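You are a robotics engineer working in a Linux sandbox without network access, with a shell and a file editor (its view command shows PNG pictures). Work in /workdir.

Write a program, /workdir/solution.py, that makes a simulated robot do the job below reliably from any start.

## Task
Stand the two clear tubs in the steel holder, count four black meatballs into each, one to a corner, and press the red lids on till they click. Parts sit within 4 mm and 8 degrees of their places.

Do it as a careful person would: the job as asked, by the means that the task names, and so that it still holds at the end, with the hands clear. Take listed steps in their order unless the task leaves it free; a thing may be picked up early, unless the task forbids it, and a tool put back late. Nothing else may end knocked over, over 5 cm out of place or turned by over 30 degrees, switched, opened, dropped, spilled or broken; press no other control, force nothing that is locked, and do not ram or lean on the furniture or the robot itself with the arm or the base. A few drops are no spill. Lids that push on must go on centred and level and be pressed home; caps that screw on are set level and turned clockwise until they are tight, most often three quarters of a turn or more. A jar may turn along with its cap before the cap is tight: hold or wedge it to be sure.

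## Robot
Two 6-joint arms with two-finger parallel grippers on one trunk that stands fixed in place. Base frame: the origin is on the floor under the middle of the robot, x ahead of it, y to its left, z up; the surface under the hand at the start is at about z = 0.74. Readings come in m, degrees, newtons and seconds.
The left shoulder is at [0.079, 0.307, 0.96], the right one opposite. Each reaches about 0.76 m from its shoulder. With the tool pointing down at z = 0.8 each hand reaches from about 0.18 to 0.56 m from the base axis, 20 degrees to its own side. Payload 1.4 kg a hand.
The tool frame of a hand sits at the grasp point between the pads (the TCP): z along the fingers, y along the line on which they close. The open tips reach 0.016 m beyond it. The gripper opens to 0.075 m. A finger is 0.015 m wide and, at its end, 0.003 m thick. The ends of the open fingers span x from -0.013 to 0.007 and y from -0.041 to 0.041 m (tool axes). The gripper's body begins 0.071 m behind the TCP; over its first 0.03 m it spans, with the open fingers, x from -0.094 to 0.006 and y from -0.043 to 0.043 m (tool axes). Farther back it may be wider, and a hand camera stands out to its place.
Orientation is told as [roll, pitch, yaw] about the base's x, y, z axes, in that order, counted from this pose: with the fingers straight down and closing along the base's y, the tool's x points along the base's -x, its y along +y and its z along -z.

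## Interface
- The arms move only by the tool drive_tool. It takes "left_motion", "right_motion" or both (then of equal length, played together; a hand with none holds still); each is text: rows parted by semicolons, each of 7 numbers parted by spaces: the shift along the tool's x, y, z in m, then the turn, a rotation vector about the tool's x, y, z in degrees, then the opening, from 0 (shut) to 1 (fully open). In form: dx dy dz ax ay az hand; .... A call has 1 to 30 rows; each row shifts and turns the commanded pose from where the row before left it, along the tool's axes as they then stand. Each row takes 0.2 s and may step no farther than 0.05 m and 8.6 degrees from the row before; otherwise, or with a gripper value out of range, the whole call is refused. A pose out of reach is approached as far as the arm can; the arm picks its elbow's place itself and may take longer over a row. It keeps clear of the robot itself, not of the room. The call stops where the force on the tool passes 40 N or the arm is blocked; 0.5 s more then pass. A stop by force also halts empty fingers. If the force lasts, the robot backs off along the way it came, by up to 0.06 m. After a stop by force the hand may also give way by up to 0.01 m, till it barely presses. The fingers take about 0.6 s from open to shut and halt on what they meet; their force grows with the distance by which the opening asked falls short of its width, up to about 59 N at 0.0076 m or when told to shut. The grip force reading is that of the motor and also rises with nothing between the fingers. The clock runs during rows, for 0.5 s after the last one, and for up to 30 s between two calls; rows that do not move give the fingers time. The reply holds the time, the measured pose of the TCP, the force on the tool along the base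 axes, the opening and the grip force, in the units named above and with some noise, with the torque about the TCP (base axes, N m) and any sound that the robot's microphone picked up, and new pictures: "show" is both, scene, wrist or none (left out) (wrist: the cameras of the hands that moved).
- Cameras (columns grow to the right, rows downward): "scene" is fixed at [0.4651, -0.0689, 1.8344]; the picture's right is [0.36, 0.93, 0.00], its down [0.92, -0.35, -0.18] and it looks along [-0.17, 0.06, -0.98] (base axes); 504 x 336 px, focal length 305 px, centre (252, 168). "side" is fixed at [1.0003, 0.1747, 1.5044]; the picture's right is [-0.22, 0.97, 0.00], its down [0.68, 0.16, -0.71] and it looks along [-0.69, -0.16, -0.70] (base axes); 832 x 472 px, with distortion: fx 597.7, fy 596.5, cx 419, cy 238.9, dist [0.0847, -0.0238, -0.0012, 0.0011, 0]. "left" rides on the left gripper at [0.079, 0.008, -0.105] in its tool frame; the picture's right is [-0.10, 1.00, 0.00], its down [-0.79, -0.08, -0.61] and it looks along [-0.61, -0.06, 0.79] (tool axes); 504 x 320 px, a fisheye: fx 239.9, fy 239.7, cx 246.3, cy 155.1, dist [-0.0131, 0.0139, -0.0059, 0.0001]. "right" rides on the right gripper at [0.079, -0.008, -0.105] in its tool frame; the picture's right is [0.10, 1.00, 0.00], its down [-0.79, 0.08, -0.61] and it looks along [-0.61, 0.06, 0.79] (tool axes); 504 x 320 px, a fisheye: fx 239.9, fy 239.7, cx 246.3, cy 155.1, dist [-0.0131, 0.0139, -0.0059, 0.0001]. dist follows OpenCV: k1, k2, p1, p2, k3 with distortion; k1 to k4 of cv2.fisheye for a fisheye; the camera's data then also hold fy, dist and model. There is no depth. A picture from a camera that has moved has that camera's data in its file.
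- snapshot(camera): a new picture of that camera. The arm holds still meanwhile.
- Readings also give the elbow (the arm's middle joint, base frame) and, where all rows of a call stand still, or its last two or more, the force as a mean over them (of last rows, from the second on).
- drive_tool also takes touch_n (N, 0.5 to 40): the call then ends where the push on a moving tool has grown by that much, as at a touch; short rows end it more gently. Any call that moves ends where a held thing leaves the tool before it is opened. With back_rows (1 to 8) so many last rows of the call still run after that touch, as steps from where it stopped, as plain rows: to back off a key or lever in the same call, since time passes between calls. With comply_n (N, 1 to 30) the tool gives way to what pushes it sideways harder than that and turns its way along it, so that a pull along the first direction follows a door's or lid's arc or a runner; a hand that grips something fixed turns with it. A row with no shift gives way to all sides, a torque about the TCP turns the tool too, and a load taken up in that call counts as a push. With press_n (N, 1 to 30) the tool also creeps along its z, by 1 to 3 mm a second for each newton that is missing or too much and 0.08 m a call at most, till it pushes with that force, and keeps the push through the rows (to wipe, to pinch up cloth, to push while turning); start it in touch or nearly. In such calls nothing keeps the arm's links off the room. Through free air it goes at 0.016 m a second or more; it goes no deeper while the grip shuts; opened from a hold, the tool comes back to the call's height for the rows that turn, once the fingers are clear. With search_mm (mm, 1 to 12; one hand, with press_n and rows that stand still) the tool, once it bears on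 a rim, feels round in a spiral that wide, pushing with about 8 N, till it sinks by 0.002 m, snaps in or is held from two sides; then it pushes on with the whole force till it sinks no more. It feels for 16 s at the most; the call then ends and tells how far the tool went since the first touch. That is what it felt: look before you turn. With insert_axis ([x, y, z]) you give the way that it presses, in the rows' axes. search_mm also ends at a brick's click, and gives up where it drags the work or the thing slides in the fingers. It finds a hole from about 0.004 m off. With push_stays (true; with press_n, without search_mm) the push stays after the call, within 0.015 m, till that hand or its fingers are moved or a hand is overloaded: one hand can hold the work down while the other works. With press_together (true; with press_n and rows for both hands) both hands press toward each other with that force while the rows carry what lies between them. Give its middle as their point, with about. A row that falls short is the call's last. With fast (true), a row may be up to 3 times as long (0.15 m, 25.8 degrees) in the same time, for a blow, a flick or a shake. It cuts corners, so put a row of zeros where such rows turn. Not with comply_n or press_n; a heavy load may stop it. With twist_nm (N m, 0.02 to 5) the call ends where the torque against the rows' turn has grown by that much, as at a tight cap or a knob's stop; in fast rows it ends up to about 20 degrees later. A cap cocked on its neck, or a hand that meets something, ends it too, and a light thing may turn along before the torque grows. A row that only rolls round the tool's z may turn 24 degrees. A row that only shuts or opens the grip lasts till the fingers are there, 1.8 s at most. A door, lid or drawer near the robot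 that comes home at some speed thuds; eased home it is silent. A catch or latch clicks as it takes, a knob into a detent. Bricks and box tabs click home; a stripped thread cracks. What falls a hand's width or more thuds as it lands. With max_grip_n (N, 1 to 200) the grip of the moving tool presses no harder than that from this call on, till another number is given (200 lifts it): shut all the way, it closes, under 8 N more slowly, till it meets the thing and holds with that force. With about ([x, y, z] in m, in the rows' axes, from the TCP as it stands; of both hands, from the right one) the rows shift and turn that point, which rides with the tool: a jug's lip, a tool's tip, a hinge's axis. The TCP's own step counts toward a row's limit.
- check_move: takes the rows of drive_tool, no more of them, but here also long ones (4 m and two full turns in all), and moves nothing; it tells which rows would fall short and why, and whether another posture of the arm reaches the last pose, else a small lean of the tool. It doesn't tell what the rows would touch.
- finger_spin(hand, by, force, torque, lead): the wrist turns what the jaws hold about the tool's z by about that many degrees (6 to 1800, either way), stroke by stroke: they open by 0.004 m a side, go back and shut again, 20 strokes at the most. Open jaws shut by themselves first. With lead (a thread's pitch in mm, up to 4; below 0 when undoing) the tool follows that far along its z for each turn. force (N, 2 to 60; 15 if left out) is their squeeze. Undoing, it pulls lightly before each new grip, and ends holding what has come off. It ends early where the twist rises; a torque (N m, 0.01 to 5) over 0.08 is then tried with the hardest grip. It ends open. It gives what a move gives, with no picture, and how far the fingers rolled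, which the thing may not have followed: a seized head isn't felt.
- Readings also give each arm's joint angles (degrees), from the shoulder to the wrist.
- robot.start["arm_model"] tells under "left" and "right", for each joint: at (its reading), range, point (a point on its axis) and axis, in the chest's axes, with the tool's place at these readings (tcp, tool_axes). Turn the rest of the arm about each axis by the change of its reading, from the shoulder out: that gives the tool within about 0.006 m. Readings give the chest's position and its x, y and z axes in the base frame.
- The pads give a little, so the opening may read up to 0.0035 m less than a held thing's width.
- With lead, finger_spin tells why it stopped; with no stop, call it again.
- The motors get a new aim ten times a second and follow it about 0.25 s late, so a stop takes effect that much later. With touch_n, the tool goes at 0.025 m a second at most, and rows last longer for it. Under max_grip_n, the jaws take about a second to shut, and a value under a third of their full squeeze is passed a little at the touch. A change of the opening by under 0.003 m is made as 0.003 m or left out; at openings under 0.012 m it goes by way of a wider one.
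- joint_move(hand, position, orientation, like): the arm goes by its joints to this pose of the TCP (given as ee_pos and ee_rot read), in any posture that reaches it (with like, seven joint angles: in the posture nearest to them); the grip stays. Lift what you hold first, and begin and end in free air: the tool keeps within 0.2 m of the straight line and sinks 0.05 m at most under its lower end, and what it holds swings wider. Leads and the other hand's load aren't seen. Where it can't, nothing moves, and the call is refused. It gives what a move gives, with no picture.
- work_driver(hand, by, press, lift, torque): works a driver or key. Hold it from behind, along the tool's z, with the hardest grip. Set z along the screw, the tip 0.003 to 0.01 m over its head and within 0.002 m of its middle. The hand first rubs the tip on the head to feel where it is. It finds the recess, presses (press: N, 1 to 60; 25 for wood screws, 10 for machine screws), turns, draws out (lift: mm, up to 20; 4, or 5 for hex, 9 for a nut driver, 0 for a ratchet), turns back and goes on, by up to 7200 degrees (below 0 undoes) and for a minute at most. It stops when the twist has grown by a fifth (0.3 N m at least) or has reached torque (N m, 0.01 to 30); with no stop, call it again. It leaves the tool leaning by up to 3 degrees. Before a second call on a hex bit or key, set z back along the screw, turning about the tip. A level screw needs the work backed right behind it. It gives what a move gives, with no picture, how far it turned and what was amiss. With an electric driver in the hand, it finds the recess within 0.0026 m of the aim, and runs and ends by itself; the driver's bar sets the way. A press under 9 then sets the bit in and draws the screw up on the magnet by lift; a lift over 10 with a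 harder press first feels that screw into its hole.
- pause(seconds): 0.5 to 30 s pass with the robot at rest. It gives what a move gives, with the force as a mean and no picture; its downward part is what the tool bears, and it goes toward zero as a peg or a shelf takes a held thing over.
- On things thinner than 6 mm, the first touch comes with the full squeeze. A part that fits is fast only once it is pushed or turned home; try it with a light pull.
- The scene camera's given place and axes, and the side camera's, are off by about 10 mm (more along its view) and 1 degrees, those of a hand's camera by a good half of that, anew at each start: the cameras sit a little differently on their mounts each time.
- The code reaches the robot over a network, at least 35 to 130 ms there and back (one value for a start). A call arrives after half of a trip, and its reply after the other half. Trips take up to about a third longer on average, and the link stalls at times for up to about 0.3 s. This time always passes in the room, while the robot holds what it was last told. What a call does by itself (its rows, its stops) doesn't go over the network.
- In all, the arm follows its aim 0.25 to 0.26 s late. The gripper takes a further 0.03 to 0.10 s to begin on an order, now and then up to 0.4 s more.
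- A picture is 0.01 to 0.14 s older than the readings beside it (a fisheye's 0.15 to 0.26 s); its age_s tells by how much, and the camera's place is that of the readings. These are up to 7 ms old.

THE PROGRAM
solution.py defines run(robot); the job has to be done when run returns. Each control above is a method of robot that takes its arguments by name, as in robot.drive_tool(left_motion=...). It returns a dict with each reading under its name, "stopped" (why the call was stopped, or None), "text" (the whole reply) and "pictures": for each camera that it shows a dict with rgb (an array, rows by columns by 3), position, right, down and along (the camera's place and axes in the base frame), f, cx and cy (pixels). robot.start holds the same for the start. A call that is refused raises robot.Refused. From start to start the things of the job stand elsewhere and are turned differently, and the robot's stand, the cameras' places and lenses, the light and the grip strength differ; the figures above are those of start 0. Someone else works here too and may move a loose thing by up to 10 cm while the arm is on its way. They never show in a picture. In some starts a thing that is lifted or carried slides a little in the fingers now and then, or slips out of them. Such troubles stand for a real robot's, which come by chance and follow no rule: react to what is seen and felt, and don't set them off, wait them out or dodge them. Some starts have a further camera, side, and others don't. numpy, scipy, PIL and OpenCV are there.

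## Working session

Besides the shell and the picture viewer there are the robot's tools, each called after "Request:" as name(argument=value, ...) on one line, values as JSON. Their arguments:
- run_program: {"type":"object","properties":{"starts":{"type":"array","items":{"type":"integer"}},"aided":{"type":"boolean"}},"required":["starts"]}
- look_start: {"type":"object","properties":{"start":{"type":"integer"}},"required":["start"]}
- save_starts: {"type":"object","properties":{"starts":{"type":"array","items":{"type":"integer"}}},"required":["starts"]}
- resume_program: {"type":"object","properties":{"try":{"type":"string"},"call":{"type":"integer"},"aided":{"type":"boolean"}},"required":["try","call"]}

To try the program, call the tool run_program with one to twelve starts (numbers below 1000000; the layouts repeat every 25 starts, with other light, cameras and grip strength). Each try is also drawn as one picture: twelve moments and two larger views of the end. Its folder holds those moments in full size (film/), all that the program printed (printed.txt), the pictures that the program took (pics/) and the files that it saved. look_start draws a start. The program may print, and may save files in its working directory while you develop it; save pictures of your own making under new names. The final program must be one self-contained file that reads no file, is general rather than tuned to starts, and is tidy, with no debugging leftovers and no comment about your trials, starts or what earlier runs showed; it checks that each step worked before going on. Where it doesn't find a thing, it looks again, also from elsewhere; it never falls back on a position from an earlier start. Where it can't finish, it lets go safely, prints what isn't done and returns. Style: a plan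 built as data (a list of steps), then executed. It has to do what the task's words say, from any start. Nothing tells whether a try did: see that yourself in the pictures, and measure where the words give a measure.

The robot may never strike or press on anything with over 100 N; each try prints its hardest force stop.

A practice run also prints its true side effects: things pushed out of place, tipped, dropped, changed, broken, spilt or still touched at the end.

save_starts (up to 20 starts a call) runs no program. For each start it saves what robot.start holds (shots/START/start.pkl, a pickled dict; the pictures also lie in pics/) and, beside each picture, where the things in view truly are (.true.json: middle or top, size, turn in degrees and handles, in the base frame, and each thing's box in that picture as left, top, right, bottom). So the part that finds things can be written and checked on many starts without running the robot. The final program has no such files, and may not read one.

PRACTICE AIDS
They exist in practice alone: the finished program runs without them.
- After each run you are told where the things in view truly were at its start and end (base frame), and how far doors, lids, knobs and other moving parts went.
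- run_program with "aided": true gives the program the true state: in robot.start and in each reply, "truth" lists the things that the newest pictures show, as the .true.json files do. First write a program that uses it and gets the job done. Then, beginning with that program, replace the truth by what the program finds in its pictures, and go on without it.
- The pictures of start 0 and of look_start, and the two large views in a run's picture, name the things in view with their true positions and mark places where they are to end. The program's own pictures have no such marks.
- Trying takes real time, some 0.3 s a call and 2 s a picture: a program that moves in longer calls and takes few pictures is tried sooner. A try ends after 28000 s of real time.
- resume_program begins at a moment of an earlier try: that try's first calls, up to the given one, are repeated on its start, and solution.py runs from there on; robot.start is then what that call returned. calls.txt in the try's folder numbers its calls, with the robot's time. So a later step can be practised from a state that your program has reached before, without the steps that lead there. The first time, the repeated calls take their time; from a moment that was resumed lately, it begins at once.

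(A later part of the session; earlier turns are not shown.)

```bash
cd /workdir; cat src/50* src/70*
```

```text
# ---------------------------------------------------------------- finding things in a picture

def red_mask(view, level=0.35):
    return (view.red > level * view.light) & (view.red > 14) & (view.free > 0)


def label_ends(view, z):
    """The pixels at both ends of each red patch that has about the shape of the holder's label at height z."""
    patches, count = ndimage.label(ndimage.binary_closing(red_mask(view, 0.15), np.ones((3, 3))))
    found = []
    for index in np.flatnonzero(np.bincount(patches.ravel())[1:] > 25) + 1:
        spots = view.on_plane(view.grid[patches == index], z)
        corners = cv2.boxPoints(cv2.minAreaRect(spots[:, :2].astype(np.float32)))
        sides = np.linalg.norm(corners - np.roll(corners, -1, 0), axis=1)
        corners = np.roll(corners, -sides[:2].argmin(), 0)
        if 0.7 < sides.max() / (2 * LABEL[2]) < 1.35 and 0.35 < sides.min() / (2 * LABEL[3]) < 1.9:
            found.append(view.project([[*corners[:2].mean(0), z], [*corners[2:].mean(0), z]]))
    return found


def pin_to_label(view, seen, doubt, ends):
    """The holder's pose in the camera's frame, its doubt and the surprise, once the label's ends lie at these pixels."""
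    points = np.array([[LABEL[0] + side * LABEL[2], LABEL[1], PLATE_TOP] for side in (1, -1)])
    motion = np.zeros(6)
    for _ in range(4):
        uv = [view.pixels(apply(seen @ nudge(motion + 1e-5 * d), points)).ravel() for d in np.eye(7, 6, -1)]
        slope = (np.array(uv[1:]) - uv[0]).T / 1e-5
        gain = doubt @ slope.T @ np.linalg.inv(slope @ doubt @ slope.T + 2.5 ** 2 * np.eye(4))
        motion = gain @ (ends.ravel() - uv[0] + slope @ motion)
    return seen @ nudge(motion), doubt - gain @ slope @ doubt, motion @ np.linalg.solve(doubt, motion)


def mount_doubt(view):
    """The doubt of a fixed camera's pose as it is told, as that of a small motion of the base frame."""
    about = carry_over(view.pose)
    return about @ spread(0.008, 0.02, 1.1, 1.1) @ about.T


def doubt_at(view, where):
    """The doubt of the view's pose, as that of a small motion of a thing that it shows."""
    back = carry_over(inverse(where))
    return back @ view.doubt @ back.T


def find_holder(view, level, model):
    """The pose of the holder, standing at this level, and the fit of the model round it; None where it isn't seen."""
    found = []
    for ends in label_ends(view, level + PLATE_TOP):
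        for pair in (ends, ends[::-1]):
            first, second = view.on_plane(pair, level + PLATE_TOP)
            guess = flat(*(first + second)[:2] / 2, level, np.arctan2(*(first - second)[1::-1])) @ flat(0, -LABEL[1], 0)
            doubt = doubt_at(view, guess) + spread(0.008, 0.001, 0.1, 5)
            seen, doubt, _ = pin_to_label(view, inverse(view.pose) @ guess, doubt, pair)
            fit = fit_edges(view, model, seen, doubt, holder_boxes(), tries=150)
            if fit.count > 15 and fit.support > 0.55:
                found.append((flat(*view.on_plane(view.pixels(fit.pose[:3, 3]), level), yaw_of(view.pose @ fit.pose)), fit))
    return max(found, key=lambda pair: pair[1].score, default=None)


def outside(place, points):
    """How far points lie outside a rectangle; below 0 inside."""
    over = np.abs(np.asarray(points)[..., :2] - place[:2]) - place[2:]
    return np.linalg.norm(np.maximum(over, 0), axis=-1) + np.minimum(over.max(-1), 0)


def ground(points, holder, overhang=0.006):
    """The height of what lies under these points: holder, tray, board or table."""
    level = np.where(outside(TRAY, points) < 0, TRAY_FLOOR, 0.0)
    level = np.where(outside(PLATE, apply(inverse(holder), points)) < overhang, PLATE_TOP, level)
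    return np.where(outside(BOARD, points) < overhang, level, -BOARD_THICKNESS)


def askew(seat):
    """(pose, doubt) of each way in which a tub may hang in a pocket with one side on the rim."""
    rise = POCKET_RIM - PLATE_TOP
    tip, doubt = turn([0, -rise / (2 * TUB_HALF), 0]), np.diag((tolerance(0.001, 0.0005, 0.7, 1.2) * [2, 1, 1, 1, 1, 1]) ** 2)
    return [(side @ pose(tip, (shift, 0, rise / 2)), doubt) for side in quarters(seat) for shift in (0.004, 0.009)]


def resting(where, half, holder):
    """(pose, doubt) of each way in which a square thing may lie at about this place.

    It lies level, or askew on the holder or the tray, or tipped over the board's edge.
    """
    middle, out = where[:3, 3], outside(BOARD, where[:3, 3])
    level, doubt = flat(*middle[:2], ground(middle, holder, 0.015), yaw_of(where)), spread(0.005, 0.0007, 0.5, 4)
    ways, corners = [(level, doubt)], apply(level, square(0, 0, half, half, 0))
    if min(outside(PLATE, apply(inverse(holder), corners)).min(), outside(TRAY, corners).min()) < -0.003:
        ways.append((flat(*middle[:2], 0.013, yaw_of(where)), spread(0.006, 0.005, 8, 5)))
    if not -0.012 < out < 1.5 * half:
        return ways
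    axis = (np.abs(middle[:2] - BOARD[:2]) - BOARD[2:]).argmax()
    outward = np.eye(3)[axis] * np.sign(middle[axis] - BOARD[axis])
    edge = np.r_[middle[:2], 0] - out * outward
    beyond = ((corners - edge) @ outward).max()
    tip = turn(np.cross(UP, outward) * np.arcsin(BOARD_THICKNESS / max(beyond, 0.025)))
    return ways + [(pose(tip, edge - tip @ edge) @ flat(*middle[:2], 0, yaw_of(where)), doubt)]


def field(region, step, yaw=0.0, z=0.0):
    """A square grid of points over a region (x, y, half size); the first index runs along its own x."""
    ticks = np.arange(-region[2], region[2], step)
    return apply(flat(*region[:2], z, yaw), np.stack(np.meshgrid(ticks, ticks, [0], indexing="ij"), -1)[:, :, 0])


def peaks(score, least):
    return np.argwhere((score == ndimage.maximum_filter(score, 5)) & (score > least))


def distance(first, second):
    return np.linalg.norm(first[:2, 3] - second[:2, 3])


def thin_out(found, apart):
    """The best of (score, pose) pairs, no two of them nearer than apart."""
    kept = []
    for score, where in sorted(found, key=lambda pair: -pair[0])[:400]:
        if all(distance(where, other) > apart for _, other in kept):
            kept.append((score, where))
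    return kept


def across(ways):
    """Two unit vectors square to each of these directions."""
    first = unit(np.cross(ways, [0.6, 0.8, 0.01]))
    return first, np.cross(unit(ways), first)


def ball_spokes(view, centres, count):
    """For a ball at each of these points: its middle in the picture, and the ways from there to its outline."""
    local = apply(inverse(view.pose), centres)
    middle = view.pixels(local)[..., None, :]
    first, second = (view.pixels(local + BALL_RADIUS * way)[..., None, :] - middle for way in across(local))
    angles = np.arange(count)[:, None] * 2 * np.pi / count
    return middle, np.cos(angles) * first + np.sin(angles) * second


def ball_score(view, centres):
    """How well a dark, olive disc of a ball's size shows at each of these points, up to 1."""
    middle, spokes = ball_spokes(view, centres, 14)
    channels = cv2.GaussianBlur(np.dstack([np.log(view.value + 8), view.tint, view.red / (view.light + 15)]), (0, 0), 0.6)
    core, inner, outer = (view.sample(channels, middle + share * spokes) for share in (0.4, 0.72, 1.27))
    clear = view.sample(view.free, middle + 1.27 * spokes) > 0.99
    contrast = np.tanh((outer[..., 0] - np.maximum(inner[..., 0], np.median(core[..., 0], -1)[..., None])) / 0.35)
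    outline = (contrast * clear).sum(-1) / np.maximum(clear.sum(-1), 10)
    olive = np.median(np.concatenate([core[..., 1], inner[..., 1]], -1), -1)
    colour = 6 * np.clip(olive - np.median(outer[..., 1], -1), -0.01, 0.045) + 3 * np.clip(olive, -0.02, 0.03) - 0.36
    return outline + colour - 3 * np.maximum(np.median(core[..., 2], -1) - 0.1, 0)


def circle_score(view, centres):
    """How much of a ball's outline shows as a crisp, round edge at each of these points. Unlike a disc, shadows have none."""
    middle, spokes = ball_spokes(view, centres, 28)
    slopes = np.dstack([ndimage.gaussian_filter(np.log(view.value + 8), 0.9, order=order) for order in ((0, 1), (1, 0))])
    out, crisp = unit(spokes), 0
    for share in (0.95, 1, 1.05):
        slope = view.sample(slopes, middle + share * spokes)
        outward, sideways = (slope * out).sum(-1), np.abs(slope[..., 0] * out[..., 1] - slope[..., 1] * out[..., 0])
        crisp = np.maximum(crisp, np.tanh((np.maximum(outward, -outward / 2) - 2 * sideways) / 0.05))
    clear = view.sample(view.free, middle + 1.1 * spokes) > 0.99
    return (crisp * clear).sum(-1) / np.maximum(clear.sum(-1), 20)


def near_ball(view, centres):
    """The score of a ball at each of these points in a close view."""
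    return circle_score(view, centres) + 0.2 * ball_score(view, centres)


def best_ball(view, centre, within, score=ball_score):
    """The best score of a ball within so much of this centre, and where it is."""
    spots = field((*centre[:2], within + 1e-4), within / 6, z=centre[2]).reshape(-1, 3)
    scores = score(view, spots)
    share = np.exp((scores - scores.max()) / 0.03)
    return scores.max(), pose(None, share @ spots / share.sum())


def trace_ball(view, centre, holder):
    """The score and pose of the loose ball whose outline a close view shows best round this centre."""
    spots = field((*centre[:2], 0.02), 0.0013).reshape(-1, 3)
    spots = spots[np.abs(outside(BOARD, spots) - 0.006) > 0.004]
    spots[:, 2] = ground(spots, holder) + BALL_REST
    return best_ball(view, spots[near_ball(view, spots).argmax()], 0.002, near_ball)


def steadied(eye, seen, known):
    """Where a ball lies that is seen at one point and was known at another: a level view tells little of how far off it is."""
    ray = unit(seen - eye)
    level = unit(ray * [1, 1, 0])
    beyond = (known - seen) @ level
    return seen + level * beyond / (1 + (1.4 * ray[2] / (ray @ level)) ** 2) / (1 + (beyond / 0.016) ** 4)


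def slid_ball(view, centre, sideways):
    """Where a ball between the fingers has got to: it stays at this centre unless it shows clearly better nearby."""
    aside, up = np.meshgrid(np.linspace(-0.004, 0.004, 13), np.linspace(-0.012, 0.004, 17))
    spots = np.r_[[centre], centre + np.outer(aside, sideways) + np.outer(up, UP)]
    unlikely = np.r_[0, 0.15 + 0.03 * ((aside / 0.002) ** 2 + (up / 0.005) ** 2).ravel()]
    return spots[(circle_score(view, spots) - unlikely).argmax()]


def apparent_ball(view, centre):
    """The score and seeming centre of a ball with this true one, as seen from a stretched arm that may hang low."""
    shifts = (field((0, 0, 0.0097), 0.0012)[:, :, None] + np.outer(np.arange(-0.01, 0.022, 0.0012), UP)).reshape(-1, 3)
    scores = circle_score(view, centre + shifts)
    shares = np.exp((scores - scores.max()) / 0.06 - 0.5 * np.sum((shifts / [0.0025, 0.0025, 0.008]) ** 2, axis=1))
    return scores[shares.argmax()], centre + shares @ shifts / shares.sum()


def find_balls(views, region, holder):
    """(score, pose) of what looks like a ball lying in the region."""
    spots, found = field(region, 0.003), []
    spots[..., 2] = ground(spots, holder) + BALL_REST
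    for view in views:
        wanted = view.sees(spots) & (np.abs(outside(BOARD, spots) - 0.006) > 0.003)
        score = np.zeros(wanted.shape)
        score[wanted] = ball_score(view, spots[wanted]) if wanted.any() else 0
        steep = -unit(spots - view.eye)[..., 2]
        for i, j in peaks(score, 0.3):
            best, where = best_ball(view, spots[i, j], 0.003)
            found.append((best - 0.5 * max(0.8 - steep[i, j], 0) * (len(views) > 1), where))
    return thin_out([pair for pair in found if pair[0] > 0.35], 0.005)


def tub_score(view, region, yaw, step):
    """How much each point of the turned field looks like the middle of an upright tub turned by yaw."""
    half, length, total = round(TUB_HALF / step), int(0.052 / step) | 1, 0
    plain = view.free * (cv2.dilate(red_mask(view, 0.25).astype(np.float32), np.ones((5, 5))) == 0)
    both = cv2.GaussianBlur(np.dstack([view.tint, np.log(view.light + 16)]), (0, 0), 0.7)
    levels = [view.project(field(region, step, yaw, z)) for z in (0.001, TUB_HEIGHT)]
    layers = [(view.sample(both, pixels), view.sample(plain, pixels) > 0.99) for pixels in levels]
    ways = unit(field(region, step, yaw) - view.eye) @ turn([0, 0, yaw])

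    def lines(layer, axis, order, blur, usual, glare):
        """Faint steps or ridges across the axis, averaged along a wall's length."""
        image, clear = layer
        change = ndimage.gaussian_filter1d(image, blur, axis=axis, order=order) / usual
        change = np.tanh(change) / (1 + (change[..., 1:] / glare) ** 2) * ndimage.minimum_filter1d(clear, 5, axis=axis)[..., None]
        return ndimage.uniform_filter1d(change, length, axis=1 - axis)

    for axis in (0, 1):
        slopes = [lines(layer, axis, 1, 0.8, [0.003, 0.006], 12) for layer in layers]
        for side in (1, -1):
            low, high = (np.roll(side * slope, -side * half, axis) for slope in slopes)
            far = np.tanh(np.roll(side * ways[..., axis], -side * half, axis) / 0.1)[..., None]
            outer, inner = np.where(far > 0, high, low), np.abs(far) * np.where(far > 0, low, high)
            total = total - outer[..., 0] + 0.6 * inner[..., 0] + 0.5 * np.abs(outer[..., 1]) + 0.3 * np.abs(inner[..., 1])
        rib = lines(layers[0], axis, 2, 1.0, [0.0015, 0.003], 18)
        total = total - rib[..., 0] + np.abs(rib[..., 1])
    return total / 8


def lid_score(view, region, yaw, step):
    """How much each point of the turned field looks like the middle of a lid turned by yaw."""
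    pixels = view.project(field(region, step, yaw, LID_PLATE))
    red = view.sample(red_mask(view).astype(np.float32), pixels)
    free = view.sample(view.free, pixels)
    sizes = [int((2 * LID_HALF + more) / step) | 1 for more in (-0.004, 0.008, 0.022)]
    red_in, plain_in, plain_near, plain_far, free_near, free_far = (
        cv2.boxFilter(image, -1, (sizes[k],) * 2, normalize=False) / sizes[0] ** 2
        for image, k in ((red, 0), (free - red, 0), (free - red, 1), (free - red, 2), (free, 1), (free, 2)))
    ringed = (plain_far - plain_near) / np.maximum(free_far - free_near, 0.2)
    return (0.7 * np.minimum(red_in / 0.6, 1) + 0.3 * red_in) * (0.4 + 0.6 * ringed) - 2 * plain_in


def find_squares(views, region, score, least, step=0.002):
    """(score, pose) of the places and turns at which the score, taken over the views, peaks."""
    found, wide = [], (*region[:2], region[2] + 0.05)
    for yaw in np.arange(0, 90, 6) * DEG:
        spots = field(wide, step, yaw)
        weights = [cv2.blur(view.sees(spots).astype(np.float32), (35, 35)) for view in views]
        total = sum(score(view, wide, yaw, step) * weight for view, weight in zip(views, weights))
        total = total / np.maximum(sum(weights), 0.5) * (np.linalg.norm(spots[..., :2] - region[:2], axis=-1) < region[2])
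        found += [(total[i, j], flat(*spots[i, j], yaw)) for i, j in peaks(total, least)]
    return thin_out(found, 0.05)


def find(kind, views, region, holder):
    if kind == "ball":
        return find_balls(views, region, holder)
    return find_squares(views, region, *((tub_score, 0.4) if kind == "tub" else (lid_score, 0.6)))


# ---------------------------------------------------------------- what is known of the things

COUNTS = {"tub": 2, "lid": 2, "ball": 8}
HALF_SIZES = {"tub": TUB_HALF, "lid": LID_HALF, "ball": BALL_RADIUS}
SURE = {"tub": 0.5, "lid": 0.6, "ball": 0.5}    # the support of an edge fit that shows a thing is there
VOXEL, PILE_HEIGHT = 0.008, 0.15
WORK_REGION = (*BOARD[:2], WORK_RANGE)


def outline_points(kind):
    """Points in a thing's own frame whose hull encloses it."""
    half = HALF_SIZES[kind]
    if kind == "ball":
        return half * unit(np.array(list(itertools.product((-1, 0, 1), repeat=3)))) * 1.1
    top = square(0, 0, half, half, TUB_HEIGHT) if kind == "tub" else square(0, 0, KNOB_RADIUS, KNOB_RADIUS, LID_HEIGHT)
    return np.r_[square(0, 0, half, half, 0), square(0, 0, half, half, LID_PLATE), top]


class Thing:
    """A tub, lid or ball: its pose in the station frame and how surely it has been seen (over 1: from close by)."""

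    def __init__(self, kind, where, score):
        self.kind, self.pose, self.score = kind, where, score

    def boxes(self):
        half = HALF_SIZES[self.kind]
        if self.kind == "tub":
            return fence((0, 0, half, half), TUB_WALL, TUB_HEIGHT, self.pose)
        if self.kind == "lid":
            return [slab((0, 0, size, size), 0, top, self.pose) for size, top in ((half, LID_PLATE), (KNOB_RADIUS, LID_HEIGHT))]
        return [slab((0, 0, 0.8 * half, 0.8 * half), -0.8 * half, 0.8 * half, self.pose)]


class Pocket:
    """One of the holder's two places and what has been put there."""

    def __init__(self, place):
        self.place = flat(*place, PLATE_TOP)
        self.tub, self.lid, self.balls = None, None, {}
        self.nest = np.zeros(3)                 # the corner that the tub has been drawn into

    def cell(self, corner):
        return apply(self.tub.pose, [*corner, TUB_WALL + BALL_REST])

    def rim(self):
        return self.tub.pose @ flat(0, 0, TUB_HEIGHT)

    def astray(self):
        """The corners whose ball lies too far in, the worst first. Outward, the walls keep it near enough."""
        offsets = {corner: apply(inverse(self.tub.pose), ball.pose[:3, 3])[:2] - corner for corner, ball in self.balls.items()}
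        return sorted((corner for corner, off in offsets.items() if np.linalg.norm(off) > 0.0025 and off @ unit(corner) < 0.0006),
                      key=lambda corner: -np.linalg.norm(offsets[corner]))


class Bench:
    """The things on the table, in the station frame, and the room that they leave."""

    def __init__(self, station):
        self.station, self.holder = station, np.eye(4)
        self.pockets = [Pocket(place) for place in POCKETS]
        self.loose, self.vain = [], []
        self.pile_points = field((*BOARD[:2], 0.5), VOXEL, z=-BOARD_THICKNESS)[:, :, None] + np.outer(
            np.arange(0.5, 2 * PILE_HEIGHT / VOXEL), VOXEL * UP)
        self.pile_seen, self.pile_carved = np.zeros((2, *self.pile_points.shape[:3]), bool)
        self.pile_gaps = np.ones(self.pile_seen.shape)

    def things(self, without=None):
        placed = [thing for pocket in self.pockets for thing in (pocket.tub, pocket.lid, *pocket.balls.values()) if thing]
        return [thing for thing in self.loose + placed if thing is not without]

    def seat(self, pocket):
        return self.holder @ pocket.place

    def is_placed(self, where):
        return any(pocket.tub and distance(pocket.tub.pose, where) < 0.04 for pocket in self.pockets)

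    # ---- room

    def gaps(self, centres, radii, without=None):
        """For each set of spheres: its gap to each hard thing, and its gap to the pile of cloth."""
        things = self.things(without)
        boxes = [slab(BOARD, -0.1, 0), slab((0, 0, 2, 2), -0.1, -BOARD_THICKNESS), slab(*SHELF, inverse(self.station)),
                 *fence(TRAY, TRAY_WALL, TRAY_RIM), *holder_boxes(self.holder)]
        gaps = [np.linalg.norm(centres - thing.pose[:3, 3], axis=-1) - BALL_RADIUS for thing in things if thing.kind == "ball"]
        for frame, low, high in boxes + [box for thing in things if thing.kind != "ball" for box in thing.boxes()]:
            over = np.abs(apply(inverse(frame), centres) - (low + high) / 2) - (high - low) / 2
            gaps.append(np.linalg.norm(np.maximum(over, 0), axis=-1) + np.minimum(over.max(-1), 0))
        cells = np.moveaxis(centres - self.pile_points[0, 0, 0], -1, 0) / VOXEL
        soft = ndimage.map_coordinates(self.pile_gaps, cells, order=1, mode="nearest")
        return (np.array(gaps) - radii).min(-1).T, (soft - radii).min(-1)

    def map_pile(self, views):
        """Bounds the pile of cloth: it can only be where no view shows anything else, and its sides slope."""
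        for view in views:
            coloured = red_mask(view, 0.2) | (view.tint > 0.16) & (view.value > 50)
            coloured = ndimage.binary_fill_holes(cv2.morphologyEx(coloured.astype(np.uint8), cv2.MORPH_CLOSE, np.ones((7, 7))))
            pixels = view.project(self.pile_points)
            seen = view.sample(view.free, pixels) > 0.99
            inside = view.sample(coloured.astype(np.float32), pixels) > 0.01
            self.pile_seen |= seen & inside
            self.pile_carved |= seen & ~inside
        solid = np.cumprod(~self.pile_carved[..., 1:], axis=2).astype(bool)
        foot = solid[..., 0] & self.pile_seen[..., 1] & (outside(BOARD, self.pile_points[:, :, 0]) > -0.02)
        for lid in self.things():
            if lid.kind == "lid" and lid.score > 0.8:
                foot &= np.linalg.norm(self.pile_points[:, :, 0, :2] - lid.pose[:2, 3], axis=-1) > 0.055
        patches = ndimage.label(foot)[0]
        foot &= np.bincount(patches.ravel())[patches] * VOXEL ** 2 > 0.002
        foot = ndimage.binary_dilation(foot, iterations=20, mask=solid[..., 0] & ~self.pile_seen[..., 1])
        slope = 0.025 + 1.6 * VOXEL * ndimage.distance_transform_edt(foot)
        heights = np.minimum(np.minimum((solid.sum(2) + 1) * VOXEL, slope), PILE_HEIGHT) * foot
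        inside = self.pile_points[..., 2] + BOARD_THICKNESS < heights[..., None]
        if inside.any():
            self.pile_gaps = VOXEL * np.where(inside, 0.5 - ndimage.distance_transform_edt(inside),
                                              ndimage.distance_transform_edt(~inside) - 0.5)

    # ---- seeing

    def blinds(self, frame, kinds=("lid", "ball"), without=None):
        """The boxes of the holder and of things of these kinds, which hide what lies behind them, as seen from a frame."""
        boxes = holder_boxes(self.holder) + [box for thing in self.things(without) if thing.kind in kinds for box in thing.boxes()]
        return [(inverse(frame) @ at, low, high) for at, low, high in boxes]

    def register(self, view):
        """A fit of the station's edges to a view, or None where too little of it shows."""
        guesses = [(inverse(view.pose), view.doubt)]
        if np.trace(view.doubt[3:, 3:]) > (2.2 * DEG) ** 2:
            back, seen = carry_over(self.holder), inverse(view.pose) @ self.holder
            pins = [pin_to_label(view, seen, doubt_at(view, self.holder), pair)
                    for ends in label_ends(view, PLATE_TOP) for pair in (ends, ends[::-1])]
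            guesses = [(seen @ inverse(self.holder), back @ doubt @ back.T) for seen, doubt, surprise in pins if surprise < 30]
        fits = [fit_edges(view, lambda eye: station_edges(eye, self.holder), *guess, self.blinds(np.eye(4))) for guess in guesses]
        return max((fit for fit in fits if fit.count >= 15 and fit.support > 0.55), key=lambda fit: fit.score, default=None)

    def fit(self, view, kind, guess, doubt):
        """Fits a thing's edges near a guessed pose; the result's pose is in the station frame."""
        fit = fit_edges(view, EDGES[kind], inverse(view.pose) @ guess, doubt, self.blinds(guess, ()), tries=30)
        return fit._replace(pose=view.pose @ fit.pose)

    def fit_loose(self, view, kind, where):
        """The support and pose of the best fit of a tub or lid that lies at about this place in any of the ways it can."""
        ways = resting(where, HALF_SIZES[kind], self.holder)
        ways += [way for pocket in self.pockets for way in askew(self.seat(pocket))
                 if kind == "tub" and distance(way[0], where) < 0.008]
        fits = [self.fit(view, kind, guess, doubt + doubt_at(view, guess)) for guess, doubt in ways]
        fit = max(fits, key=lambda fit: fit.support * min(fit.count, 8))
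        return fit.support * (fit.count >= 4), fit.pose

    def candidates(self, view, kind, region):
        """(score, pose) of what may be a loose thing of the kind in a close view, the likeliest first."""
        found, known = find(kind, [view], region, self.holder), [thing.pose for thing in self.loose if thing.kind == kind]
        if kind == "ball":
            found += [(2.0, at) for at in known if np.linalg.norm(at[:2, 3] - region[:2]) < region[2] and view.sees(at[:3, 3])]
            found = thin_out([trace_ball(view, at[:3, 3], self.holder) for _, at in thin_out(found, 0.012)[:24]], 1.6 * BALL_RADIUS)
        found.sort(key=lambda pair: -pair[0] - 0.25 * any(distance(at, pair[1]) < 0.6 * HALF_SIZES[kind] for at in known))
        return [pair for pair in found if not self.is_placed(pair[1])][:2 * COUNTS[kind]]

    def take_stock(self, views, kinds=COUNTS):
        """Lists anew the loose things that the views show from afar."""
        for kind in kinds:
            found = [(score - 0.25 * sum(k == kind and distance(where, at) < 0.02 for k, at in self.vain), where)
                     for score, where in find(kind, views, WORK_REGION, self.holder) if not self.is_placed(where)]
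            wanted = COUNTS[kind] - sum({"tub": bool(p.tub), "lid": bool(p.lid), "ball": len(p.balls)}[kind] for p in self.pockets)
            found = thin_out([pair for pair in found if pair[0] > 0.2], 1.5 * HALF_SIZES[kind])[:wanted]
            self.loose = [thing for thing in self.loose if thing.kind != kind] + [Thing(kind, at, score) for score, at in found]
        self.map_pile(views)

    def refresh(self, view, target, span, kinds):
        """Brings the loose things round a target up to date from a close view; returns those that it shows."""
        middle, shown = target.pose[:3, 3], []
        for kind in kinds:
            half, known = HALF_SIZES[kind], [thing for thing in self.loose if thing.kind == kind]
            for score, where in self.candidates(view, kind, (*middle[:2], span)):
                ray = unit(where[:3, 3] - view.eye)
                gaps = [np.linalg.norm(np.cross(thing.pose[:3, 3] - view.eye, ray)) for thing in known]
                thing = known[np.argmin(gaps)] if min(gaps, default=1) < 1.2 * half else Thing(kind, where, 0)
                if thing in shown:
                    continue
                support, where = (score, where) if kind == "ball" else self.fit_loose(view, kind, where)
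                if support > SURE[kind] and score + support > (1.0 if thing in known else 1.25):
                    if thing is target or -ray[2] > 0.62:
                        if kind == "ball":
                            where = pose(None, steadied(view.eye, where[:3, 3], thing.pose[:3, 3]))
                        thing.pose, thing.score = where, 1 + support
                        if thing not in known:
                            known.append(thing)
                            self.loose.append(thing)
                    shown.append(thing)
        for thing in list(self.loose):
            points = apply(thing.pose, outline_points(thing.kind))
            if (thing.kind in kinds and thing not in shown and distance(thing.pose, target.pose) < 0.8 * span
                    and view.sees(points).all() and not hidden(points[-1], view.eye, self.blinds(np.eye(4), without=thing))):
                thing.score -= 0.4
                if thing.score < 0.3:
                    self.loose.remove(thing)
        return shown

    def forget(self, thing):
        """Notes that a thing wasn't to be had where it seemed to lie."""
        self.vain.append((thing.kind, thing.pose))
        self.loose = [other for other in self.loose if other is not thing]

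    def see_tub(self, views, pocket):
        """Takes from close views whether a tub stands in the pocket. One that hangs askew in it counts as loose."""
        seat = self.seat(pocket)
        ways = [(seat @ pose(None, POCKET_PLAY * pocket.nest), spread(0.001, 0.0005, 0.5, 1.0)), *askew(seat)]
        supports = np.array([np.mean([self.fit(view, "tub", *way).support for view in views]) for way in ways])
        best = (supports - 0.04 * (np.arange(len(ways)) > 0)).argmax()
        if supports[best] > SURE["tub"] - 0.07:
            self.loose = [thing for thing in self.loose if distance(thing.pose, seat) > 0.03]
            if best:
                self.loose.append(Thing("tub", ways[best][0], 1.5))
            else:
                pocket.tub = Thing("tub", ways[0][0], 2.0)

    def see_balls(self, view, pocket):
        """Takes from a close view which corners of a seated tub hold a ball, and where just each lies."""
        for corner in CORNERS:
            score, where = best_ball(view, pocket.cell(0.92 * np.array(corner)), 0.007, near_ball)
            if score > SURE["ball"]:
                pocket.balls[corner] = Thing("ball", where, 1 + score)

    def follow_holder(self, view):
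        """Finds the holder anew and, if it has been shifted, moves what stands in it along."""
        found = find_holder(view, 0.0, holder_edges)
        if found and np.abs(apply(found[0], square(*PLATE, 0)) - apply(self.holder, square(*PLATE, 0))).max() > 0.005:
            for thing in set(self.things()) - set(self.loose):
                thing.pose = found[0] @ inverse(self.holder) @ thing.pose
            self.holder = found[0]
```

```bash
cd /workdir; cat src/60*
```

```text
# ---------------------------------------------------------------- the arms

JOINTS = [0, 1, 3, 4, 5, 6]                     # the third of the seven readings is a dummy
ROW_SHIFT, ROW_TURN, MOST_ROWS = 0.048, 8.3 * DEG, 30
FELL_SHORT = "fell short"
PLAY = 0.2 * DEG                                # half the slack between a motor and its link
# A joint trails its command by its droop and its friction, and creeps no finer than in steps of its slip.
DROOP = np.radians([0, -0.32, -0.2, -0.05, 0, 0])
FRICTION = np.radians([0.33, 1.53, 1.03, 1.12, 0.88, 0.85])
FRICTION_BY_LOAD = np.radians([0, 0.11, 0.15, 0, 0, 0])
SLIP = np.radians([0.22, 0.5, 0.45, 0.35, 0.25, 0.35])
STIFFNESS = np.array([80.0, 80, 80, 10, 10, 10])    # N m a radian


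class Chain:
    """The nominal kinematics of an arm, in the base frame, for many sets of joint angles at once."""

    def __init__(self, model, chest):
        self.zero = np.radians(model["at"])[JOINTS]
        self.low, self.high = np.radians(model["range"])[JOINTS].T
        self.points = apply(chest, model["point"])[JOINTS]
        self.axes = unit(np.array(model["axis"])[JOINTS] @ chest[:3, :3].T)
        self.tool = chest @ pose(proper(model["tool_axes"]), model["tcp"])
        upper, fore = unit(np.diff(self.points[1:4], axis=0))
        self.low[2] = max(self.low[2], self.zero[2] - np.arccos(upper @ fore) + 8 * DEG)    # never quite stretched

    def forward(self, angles):
        """Tool poses, Jacobians (shift of the TCP, turn) and points on the joint axes."""
        change = np.atleast_2d(angles) - self.zero
        link = np.tile(np.eye(4), (len(change), 1, 1))
        axes, points = np.zeros((2, len(change), 6, 3))
        for j, (axis, point) in enumerate(zip(self.axes, self.points)):
            axes[:, j], points[:, j] = link[:, :3, :3] @ axis, link[:, :3, :3] @ point + link[:, :3, 3]
            skew, angle = np.cross(np.eye(3), axis), change[:, j, None, None]
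            step = np.tile(np.eye(4), (len(change), 1, 1))
            step[:, :3, :3] += np.sin(angle) * skew + (1 - np.cos(angle)) * (skew @ skew)
            step[:, :3, 3] = point - step[:, :3, :3] @ point
            link = link @ step
        tools = link @ self.tool
        slopes = np.concatenate([np.cross(axes, tools[:, None, :3, 3] - points), axes], 2).transpose(0, 2, 1)
        return tools, slopes, points

    def seed(self, goals):
        """Joint angles near those that reach the goals with the elbow up."""
        wrist = goals[:, :3, 3] - 0.045 * goals[:, :3, 0] - 0.17 * goals[:, :3, 2] - self.points[0]
        bearing = np.arctan2(wrist[:, 1], wrist[:, 0])
        angles = np.tile(np.radians([0.0, 40, 75, 55, 90, 0]), (len(goals), 1))
        angles[:, 0] = bearing * self.axes[0, 2]
        tools, slopes, _ = self.forward(angles)
        lacking = np.cross(tools[:, :3, 1], goals[:, :3, 1])
        angles[:, 5] = np.arctan2((lacking * slopes[:, 3:, 5]).sum(1), (tools[:, :3, 1] * goals[:, :3, 1]).sum(1))
        return angles

    def solve(self, goals, angles=None):
        """Joint angles for the goals, and whether each is met."""
        angles = self.seed(goals) if angles is None else np.tile(angles, (len(goals), 1))
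        for _ in range(25):
            tools, slopes, _ = self.forward(angles)
            error = np.c_[goals[:, :3, 3] - tools[:, :3, 3],
                          Rotation.from_matrix(goals[:, :3, :3] @ tools[:, :3, :3].transpose(0, 2, 1)).as_rotvec()]
            if np.abs(error).max() < 2e-6:
                break
            back = slopes.transpose(0, 2, 1)
            step = np.linalg.solve(back @ slopes + 2e-5 * np.eye(6), back @ error[..., None])[..., 0]
            angles = angles + step / np.maximum(1, np.abs(step).max(1, keepdims=True) / 0.35)
            angles[:, 2] = np.maximum(angles[:, 2], self.low[2])
        return angles, np.abs(error).max(1) < 1e-3

    def weight_torques(self, angles):
        """Roughly what the arm's own weight loads each joint with, in N m."""
        tools, slopes, points = self.forward(angles)
        masses = ((1, points[:, 1:3].mean(1), 14.0), (2, points[:, 2:4].mean(1), 10.0), (3, points[:, 4], 5.0),
                  (5, (tools @ [-0.04, 0, -0.11, 1])[:, :3], 9.0))
        torques = np.zeros((len(tools), 6))
        for last, centre, weight in masses:
            moment = np.cross(centre[:, None] - points, -weight * UP)
            torques[:, :last + 1] += (moment * slopes[:, 3:].transpose(0, 2, 1)).sum(-1)[:, :last + 1]
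        return torques - [0, 9.0, 4.8, 0.4, 0, 0]


class Arm:
    """One arm. It learns from its camera where it truly is, and leads its joints against their friction.

    Poses are those of the real fingers, in the station frame. The learnt errors are, for each joint, an offset,
    a share of slack and a give under weight, and last a shift and turn of the station itself.
    """

    def __init__(self, robot, hand):
        self.robot, self.hand = robot, hand
        start = robot.start
        self.chain = Chain(start["arm_model"][hand], pose(proper(start["chest axes"]), start["chest position"]))
        self.station, self.local = np.eye(4), np.eye(4)
        self.errors = np.r_[np.zeros(6), -PLAY * np.array([1, 0.2, 0, 1, 1, 1]), np.zeros(10)]
        self.error_doubt = np.diag(np.square(np.r_[
            np.array([1.2, 2, 2, 2.5, 1.5, 3.5]) * DEG, np.full(6, 0.07 * DEG),
            np.array([0, 0.12, 0.25, 0.8, 1.5, 0]) * DEG, 0.018, 0.018, 0.004, 1.5 * DEG]))
        self.slack, self.droop, self.more_friction = np.zeros(6), DROOP, np.zeros(6)
        self.stubborn = np.zeros(6)             # the further lead for joints that did not stir when last asked to
        self.shunned = []                       # postures in which the present step has gone wrong
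        self.clicked, self.stopped, self.synced = False, None, False
        self.read(start)
        self.command = self.angles
        self.grip = min(self.opening / FULL_OPENING, 1.0)
        self.mount = inverse(self.told) @ View(start["pictures"][hand]).told
        self.held, self.hold, self.ready = None, None, False

    def read(self, reply):
        self.reply = reply
        rot = Rotation.from_euler("xyz", reply[self.hand + "_ee_rot"], degrees=True).as_matrix() @ TOOL_DOWN
        self.told = pose(rot, reply[self.hand + "_ee_pos"])
        coarse = np.radians(reply[self.hand + "_joint angles"])[JOINTS]
        tools, slopes, _ = self.chain.forward(coarse)
        slope = slopes[0, :3]
        gain = slope.T @ np.linalg.inv(slope @ slope.T + 0.01 * np.eye(3))
        self.angles = coarse + gain @ (self.told[:3, 3] - tools[0, :3, 3])
        self.opening = reply[self.hand + "_gripper_width"]
        self.force = self.station[:3, :3].T @ reply[self.hand + "_wrist_force"]
        self.clicked |= any(sound in str(reply.get("heard")) for sound in ("click", "snap"))

    # ---- where the hand truly is

    def frame(self):
        """The base frame as seen from the station."""
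        return self.local @ flat(*self.errors[18:]) @ inverse(self.station)

    def bend(self, angles, slack):
        """How far the links stand from their motors' readings."""
        return self.errors[:6] + self.errors[6:12] * slack + self.errors[12:18] * self.chain.weight_torques(angles)[0]

    def links(self):
        return self.angles + self.bend(self.angles, self.slack)

    def tools(self, links):
        return self.frame() @ self.chain.forward(links)[0]

    @property
    def pose(self):
        return self.tools(self.links())[0]

    def shoulder(self):
        return apply(self.frame(), self.chain.points[1])

    def slopes(self):
        """How each joint shifts and turns the TCP, along the station's axes."""
        return np.kron(np.eye(2), self.frame()[:3, :3]) @ self.chain.forward(self.links())[1][0]

    def reach(self, goals, near=None):
        """Link angles for the goals, and how far each stays inside the joints' ranges (below 0: out of reach)."""
        links, met = self.chain.solve(inverse(self.frame()) @ np.array(goals).reshape(-1, 4, 4), near)
        motors = links - self.errors[:6]
        room = np.minimum(motors - self.chain.low, self.chain.high - motors).min(1)
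        return links, np.where(met, room, -1.0)

    def spheres(self, links, opening, load=()):
        """Centres and radii of spheres that enclose the hand, its load and the forearm, in each of these postures."""
        tools, _, points = self.chain.forward(links)
        hand = np.array([*hand_spheres(opening, self.mount[:3, 3]), *load])
        forearm = np.linspace(points[:, 2], points[:, 3], 6, axis=1)
        centres = np.concatenate([hand[:, :3] @ tools[:, :3, :3].transpose(0, 2, 1) + tools[:, None, :3, 3],
                                  forearm, points[:, 4:5]], 1)
        return apply(self.frame(), centres), np.r_[hand[:, 3], np.full(7, 0.05)]

    def view(self):
        """What the hand's camera shows now, placed by the arm's readings."""
        if self.hand not in self.reply.get("pictures", ()):
            self.send([], 1, show="wrist")
        view = View(self.reply["pictures"][self.hand])
        view.free = gripper_mask(view, self.mount, self.opening)
        self.local = np.eye(4)
        joints = carry_over(pose(None, self.pose[:3, 3]))
        stray = joints @ spread(0.0011, 0.0009, 0.28, 0.22) @ joints.T
        joints = joints @ self.slopes()
        self.error_slopes = np.c_[joints, joints * self.slack, joints * self.chain.weight_torques(self.angles),
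                                  np.eye(6)[:, [0, 1, 2, 5]]]
        view.pose = self.pose @ self.mount
        view.doubt = self.error_slopes @ self.error_doubt @ self.error_slopes.T + stray
        return view

    def learn_place(self, view, fit):
        """Corrects the newest view, and what is known of the arm, by a fit of the station's edges."""
        info, wrong = fit.info / 2, six_of(inverse(view.pose @ fit.pose))
        gain = self.error_doubt @ self.error_slopes.T @ np.linalg.solve(np.eye(6) + info @ view.doubt, info)
        self.errors = self.errors + gain @ wrong
        self.error_doubt = self.error_doubt - gain @ self.error_slopes @ self.error_doubt
        view.pose, view.doubt = inverse(fit.pose), 2 * fit.doubt
        self.local = view.pose @ inverse(self.pose @ self.mount)

    def find_mount(self):
        """Finds how the camera really sits on the hand from the outline of the fingers at two openings."""
        seen, to_tool = inverse(self.mount), carry_over(self.mount)
        doubt = to_tool @ spread(0.004, 0.0075, 0.4, 0.4) @ to_tool.T
        info, pull, found = np.linalg.inv(doubt), np.zeros(6), 0
        for opening in (0.03, FULL_OPENING):
            self.set_fingers(opening, show="wrist")
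            view = self.view()
            fit = fit_edges(view, lambda eye: gripper_edges(self.hand, self.opening), seen, doubt, mask=view.lens)
            if fit.support > 0.6:
                info, pull, found = info + fit.info, pull + fit.pull, found + 1
        if found == 2:
            self.mount = inverse(seen @ nudge(np.linalg.solve(info, pull)))
        return found == 2

    # ---- moving

    def friction(self, angles):
        return FRICTION + self.more_friction + FRICTION_BY_LOAD * self.chain.weight_torques(angles)[0]

    def sync(self):
        """The robot never tells its commanded pose: makes it a known one, that in which the arm stands without strain."""
        self.command = np.clip(self.angles + self.droop, self.chain.low, self.chain.high)
        tool = self.chain.forward(self.command)[0][0]
        angles = Rotation.from_matrix(tool[:3, :3] @ TOOL_DOWN.T).as_euler("xyz", degrees=True)
        try:
            self.read(self.robot.joint_move(hand=self.hand, position=tool[:3, 3].tolist(), orientation=angles.tolist(),
                                            like=np.insert(self.command / DEG, 2, 0).tolist()))
            self.synced = True
        except self.robot.Refused:
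            self.synced = False

    def send(self, commands, still=0, **options):
        """Drives through the commanded joint angles, then stands for some rows; tells why it stopped, if it did."""
        commands = np.clip(np.reshape(commands, (-1, 6)), self.chain.low - 2 * DEG, self.chain.high)
        rows, tools = [], self.chain.forward([self.command, *commands])[0]
        for before, after in zip(tools, tools[1:]):
            step = six_of(inverse(before) @ after)
            parts = int(max(np.linalg.norm(step[:3]) / ROW_SHIFT, np.linalg.norm(step[3:]) / ROW_TURN)) + 1
            for k in range(parts):
                rows.append(np.r_[turn(-step[3:] * k / parts) @ step[:3], step[3:] / DEG] / parts)
        rows += [np.zeros(6)] * still
        for first in range(0, len(rows), MOST_ROWS):
            text = "; ".join(" ".join(f"{v:.6f}" for v in (*row, self.grip)) for row in rows[first:first + MOST_ROWS])
            now = {key: value for key, value in options.items() if key != "show" or first + MOST_ROWS >= len(rows)}
            self.read(self.robot.drive_tool(**{self.hand + "_motion": text}, **now))
            self.stopped = self.reply["stopped"] or (FELL_SHORT if "out of reach" in self.reply["text"] else None)
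            if self.stopped:
                break
        if len(commands):
            self.command = commands[-1]
        if self.stopped or "press_n" in options or len(commands) and not self.synced:
            self.sync()
        return self.stopped

    def follow(self, path, free=True, show=False):
        """Takes the links through the given angles, one set a row.

        A move through free air ends with the strain taken off the joints, which would else creep on.
        """
        start, friction = self.angles, self.friction(self.angles)
        heading = np.clip((self.command - start - self.droop) / friction, -0.75, 0.75)
        last, slack, commands, run = self.links(), self.slack, [], np.zeros(6)
        for links in path:
            moving = np.abs(links - last) > 0.03 * DEG
            way = np.where(moving, np.sign(links - last), heading)
            run = np.where(way * heading > 0, run, 0) + np.abs(links - last) * moving
            slack, last = np.where(moving, way, slack), np.where(moving, links, last)
            if not commands and np.abs(way - heading).max() > 0.5:
                commands.append(start + self.droop + 0.85 * friction * way)
            heading, rest = way, last - self.bend(last, slack) + self.droop
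            commands.append(rest + self.friction(last) * way)
        extra = self.stubborn * (self.stubborn * heading > 0) * (run > 0)
        aim = commands.pop() + extra
        stopped = self.send(commands + [aim] * 3 + [aim, rest] * free, **({"show": "wrist"} if show else {}))
        gone = self.angles - start
        self.slack = np.where(run > 1.0 * DEG, slack, np.clip(self.slack + gone / PLAY, -1, 1))
        stuck = free * (np.abs(gone) < 0.1 * DEG) * (run < 1.5 * DEG)
        self.stubborn = np.where(run > 0, stuck * np.clip(extra + 0.6 * SLIP * heading, -3 * SLIP, 3 * SLIP), self.stubborn)
        if free and not stopped and np.linalg.norm(self.force) < 9:
            self.learn_lag(aim, heading, run > 0, np.abs(gone) > SLIP)
        return stopped

    def learn_lag(self, aim, heading, driven, moved):
        """A joint that has just moved trails its aim by its droop and friction; learns both from what is left over."""
        extra = aim - self.angles - self.droop - self.friction(self.angles) * heading
        extra = np.clip(extra, -2 * SLIP, 2 * SLIP) * (driven & (moved | (extra * heading > 1.5 * SLIP)))
        self.droop = np.clip(self.droop + 0.15 * extra, DROOP - 0.6 * DEG, DROOP + 0.6 * DEG)
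        self.more_friction = np.clip(self.more_friction + 0.08 * extra * heading, -0.25 * FRICTION, 0.25 * FRICTION)

    def lifted(self, links, height):
        """A posture with the hand this much higher: straight up where the arm reaches, else swung up from the shoulder."""
        higher, room = self.reach(pose(None, height * UP) @ self.tools(links), links)
        if room[0] > 6 * DEG:
            return higher[0]
        return links + np.eye(6)[1] * height / self.chain.forward(links)[1][0, 2, 1]

    def line(self, start, goal, speed):
        """Link angles, one set a row, that take the hand straight from the posture start toward the goal, as far as it reaches."""
        origin = self.tools(start)[0]
        shift, rotation = goal[:3, 3] - origin[:3, 3], turn_of(goal[:3, :3] @ origin[:3, :3].T)
        shares = eased(max(np.linalg.norm(shift) / speed, np.linalg.norm(rotation) / (25 * DEG)))
        links, room = self.reach([pose(turn(s * rotation) @ origin[:3, :3], origin[:3, 3] + s * shift) for s in shares], start)
        count = np.cumprod(room > -1.5 * DEG).sum()
        return links[:count] if count else start[None]

    def arc(self, start, end):
        """Link angles, one set a row, that take all joints evenly from one posture to another."""
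        tools = self.tools(np.linspace(start, end, 9))
        steps = np.array([six_of(inverse(a) @ b) for a, b in zip(tools, tools[1:])])
        shift, rotation = np.linalg.norm(steps.reshape(-1, 2, 3), axis=2).sum(0)
        return start + np.outer(eased(max(shift / 0.18, rotation / (36 * DEG))), end - start)

    def glide(self, goal, speed=0.08, **options):
        return self.follow(self.line(self.links(), goal, speed), **options)

    def miss(self, goal):
        """The shift and turn that would bring the hand to the goal, along the station's axes."""
        now = self.pose
        return np.r_[goal[:3, 3] - now[:3, 3], turn_of(goal[:3, :3] @ now[:3, :3].T)]

    def trim(self, goal, within, tries=7):
        """Brings the hand within the six tolerances of the goal, stirring as few joints as will do; tells whether it is."""
        nearest, reachable = np.inf, self.reach(goal, self.links())[1][0] > -1 * DEG
        for left in range(tries * reachable, -1, -1):
            miss, slopes = self.miss(goal) / within, self.slopes() / within[:, None]
            nearest = min(nearest, np.abs(miss).max())
            if nearest < 1 or np.abs(miss).max() > 2 * nearest + 2 or not left:
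                break
            choices = []
            for chosen in np.array(list(itertools.product((0, 1), repeat=6)))[1:]:
                part = slopes * chosen
                step = np.linalg.solve(part.T @ part + np.eye(6) * (0.3 / DEG) ** 2, part.T @ miss)
                least = SLIP - np.abs(self.errors[6:12] * (np.sign(step) - self.slack))
                step = np.sign(step) * np.maximum(np.abs(step), np.maximum(least, 0.05 * DEG)) * chosen
                choices.append((np.sum((miss - slopes @ step) ** 2) + np.sum((0.42 * SLIP * part) ** 2), step))
            step = min(choices, key=lambda choice: choice[0])[1]
            rows = 1 + int(np.abs(step).max() / (1.2 * DEG))
            if self.follow(np.linspace(self.links(), self.links() + step, rows + 1)[1:]):
                return False
        return np.abs(miss).max() < 1

    def push(self, goal, force, rows=4):
        """Aims the soft joints so far past the goal that the hand, once held up there, pushes with this force."""
        links = self.reach(goal, self.links())[0][0]
        torques = self.slopes()[:3].T @ force
        aim = links - self.bend(links, self.slack) + self.droop + torques / STIFFNESS + self.friction(links) * np.tanh(torques / STIFFNESS / FRICTION)
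        return self.send(np.linspace(self.command, aim, rows + 1)[1:], 2)

    def press(self, force):
        """Lets the robot itself bear straight down with this force for a while."""
        return self.send([], 15, press_n=force, insert_axis=(-self.told[2, :3]).tolist())

    def relax(self):
        """Takes all strain off the joints, so that the hand neither pushes nor springs when it lets go."""
        return self.send(np.linspace(self.command, self.angles + self.droop, 3)[1:])

    def set_fingers(self, opening, force=200, **options):
        self.grip = float(np.clip(opening / FULL_OPENING, 0, 1))
        self.send([], 2, max_grip_n=force, **options)


def eased(seconds):
    """The share of a move that is done after each row, gentle at its start and at its end."""
    rows = int(seconds / 0.2 + 1.8)
    speeds = np.minimum(1, np.minimum((np.arange(rows) + 1) / 1.5, (rows - np.arange(rows)) / 2.5))
    return np.cumsum(speeds) / speeds.sum()
```

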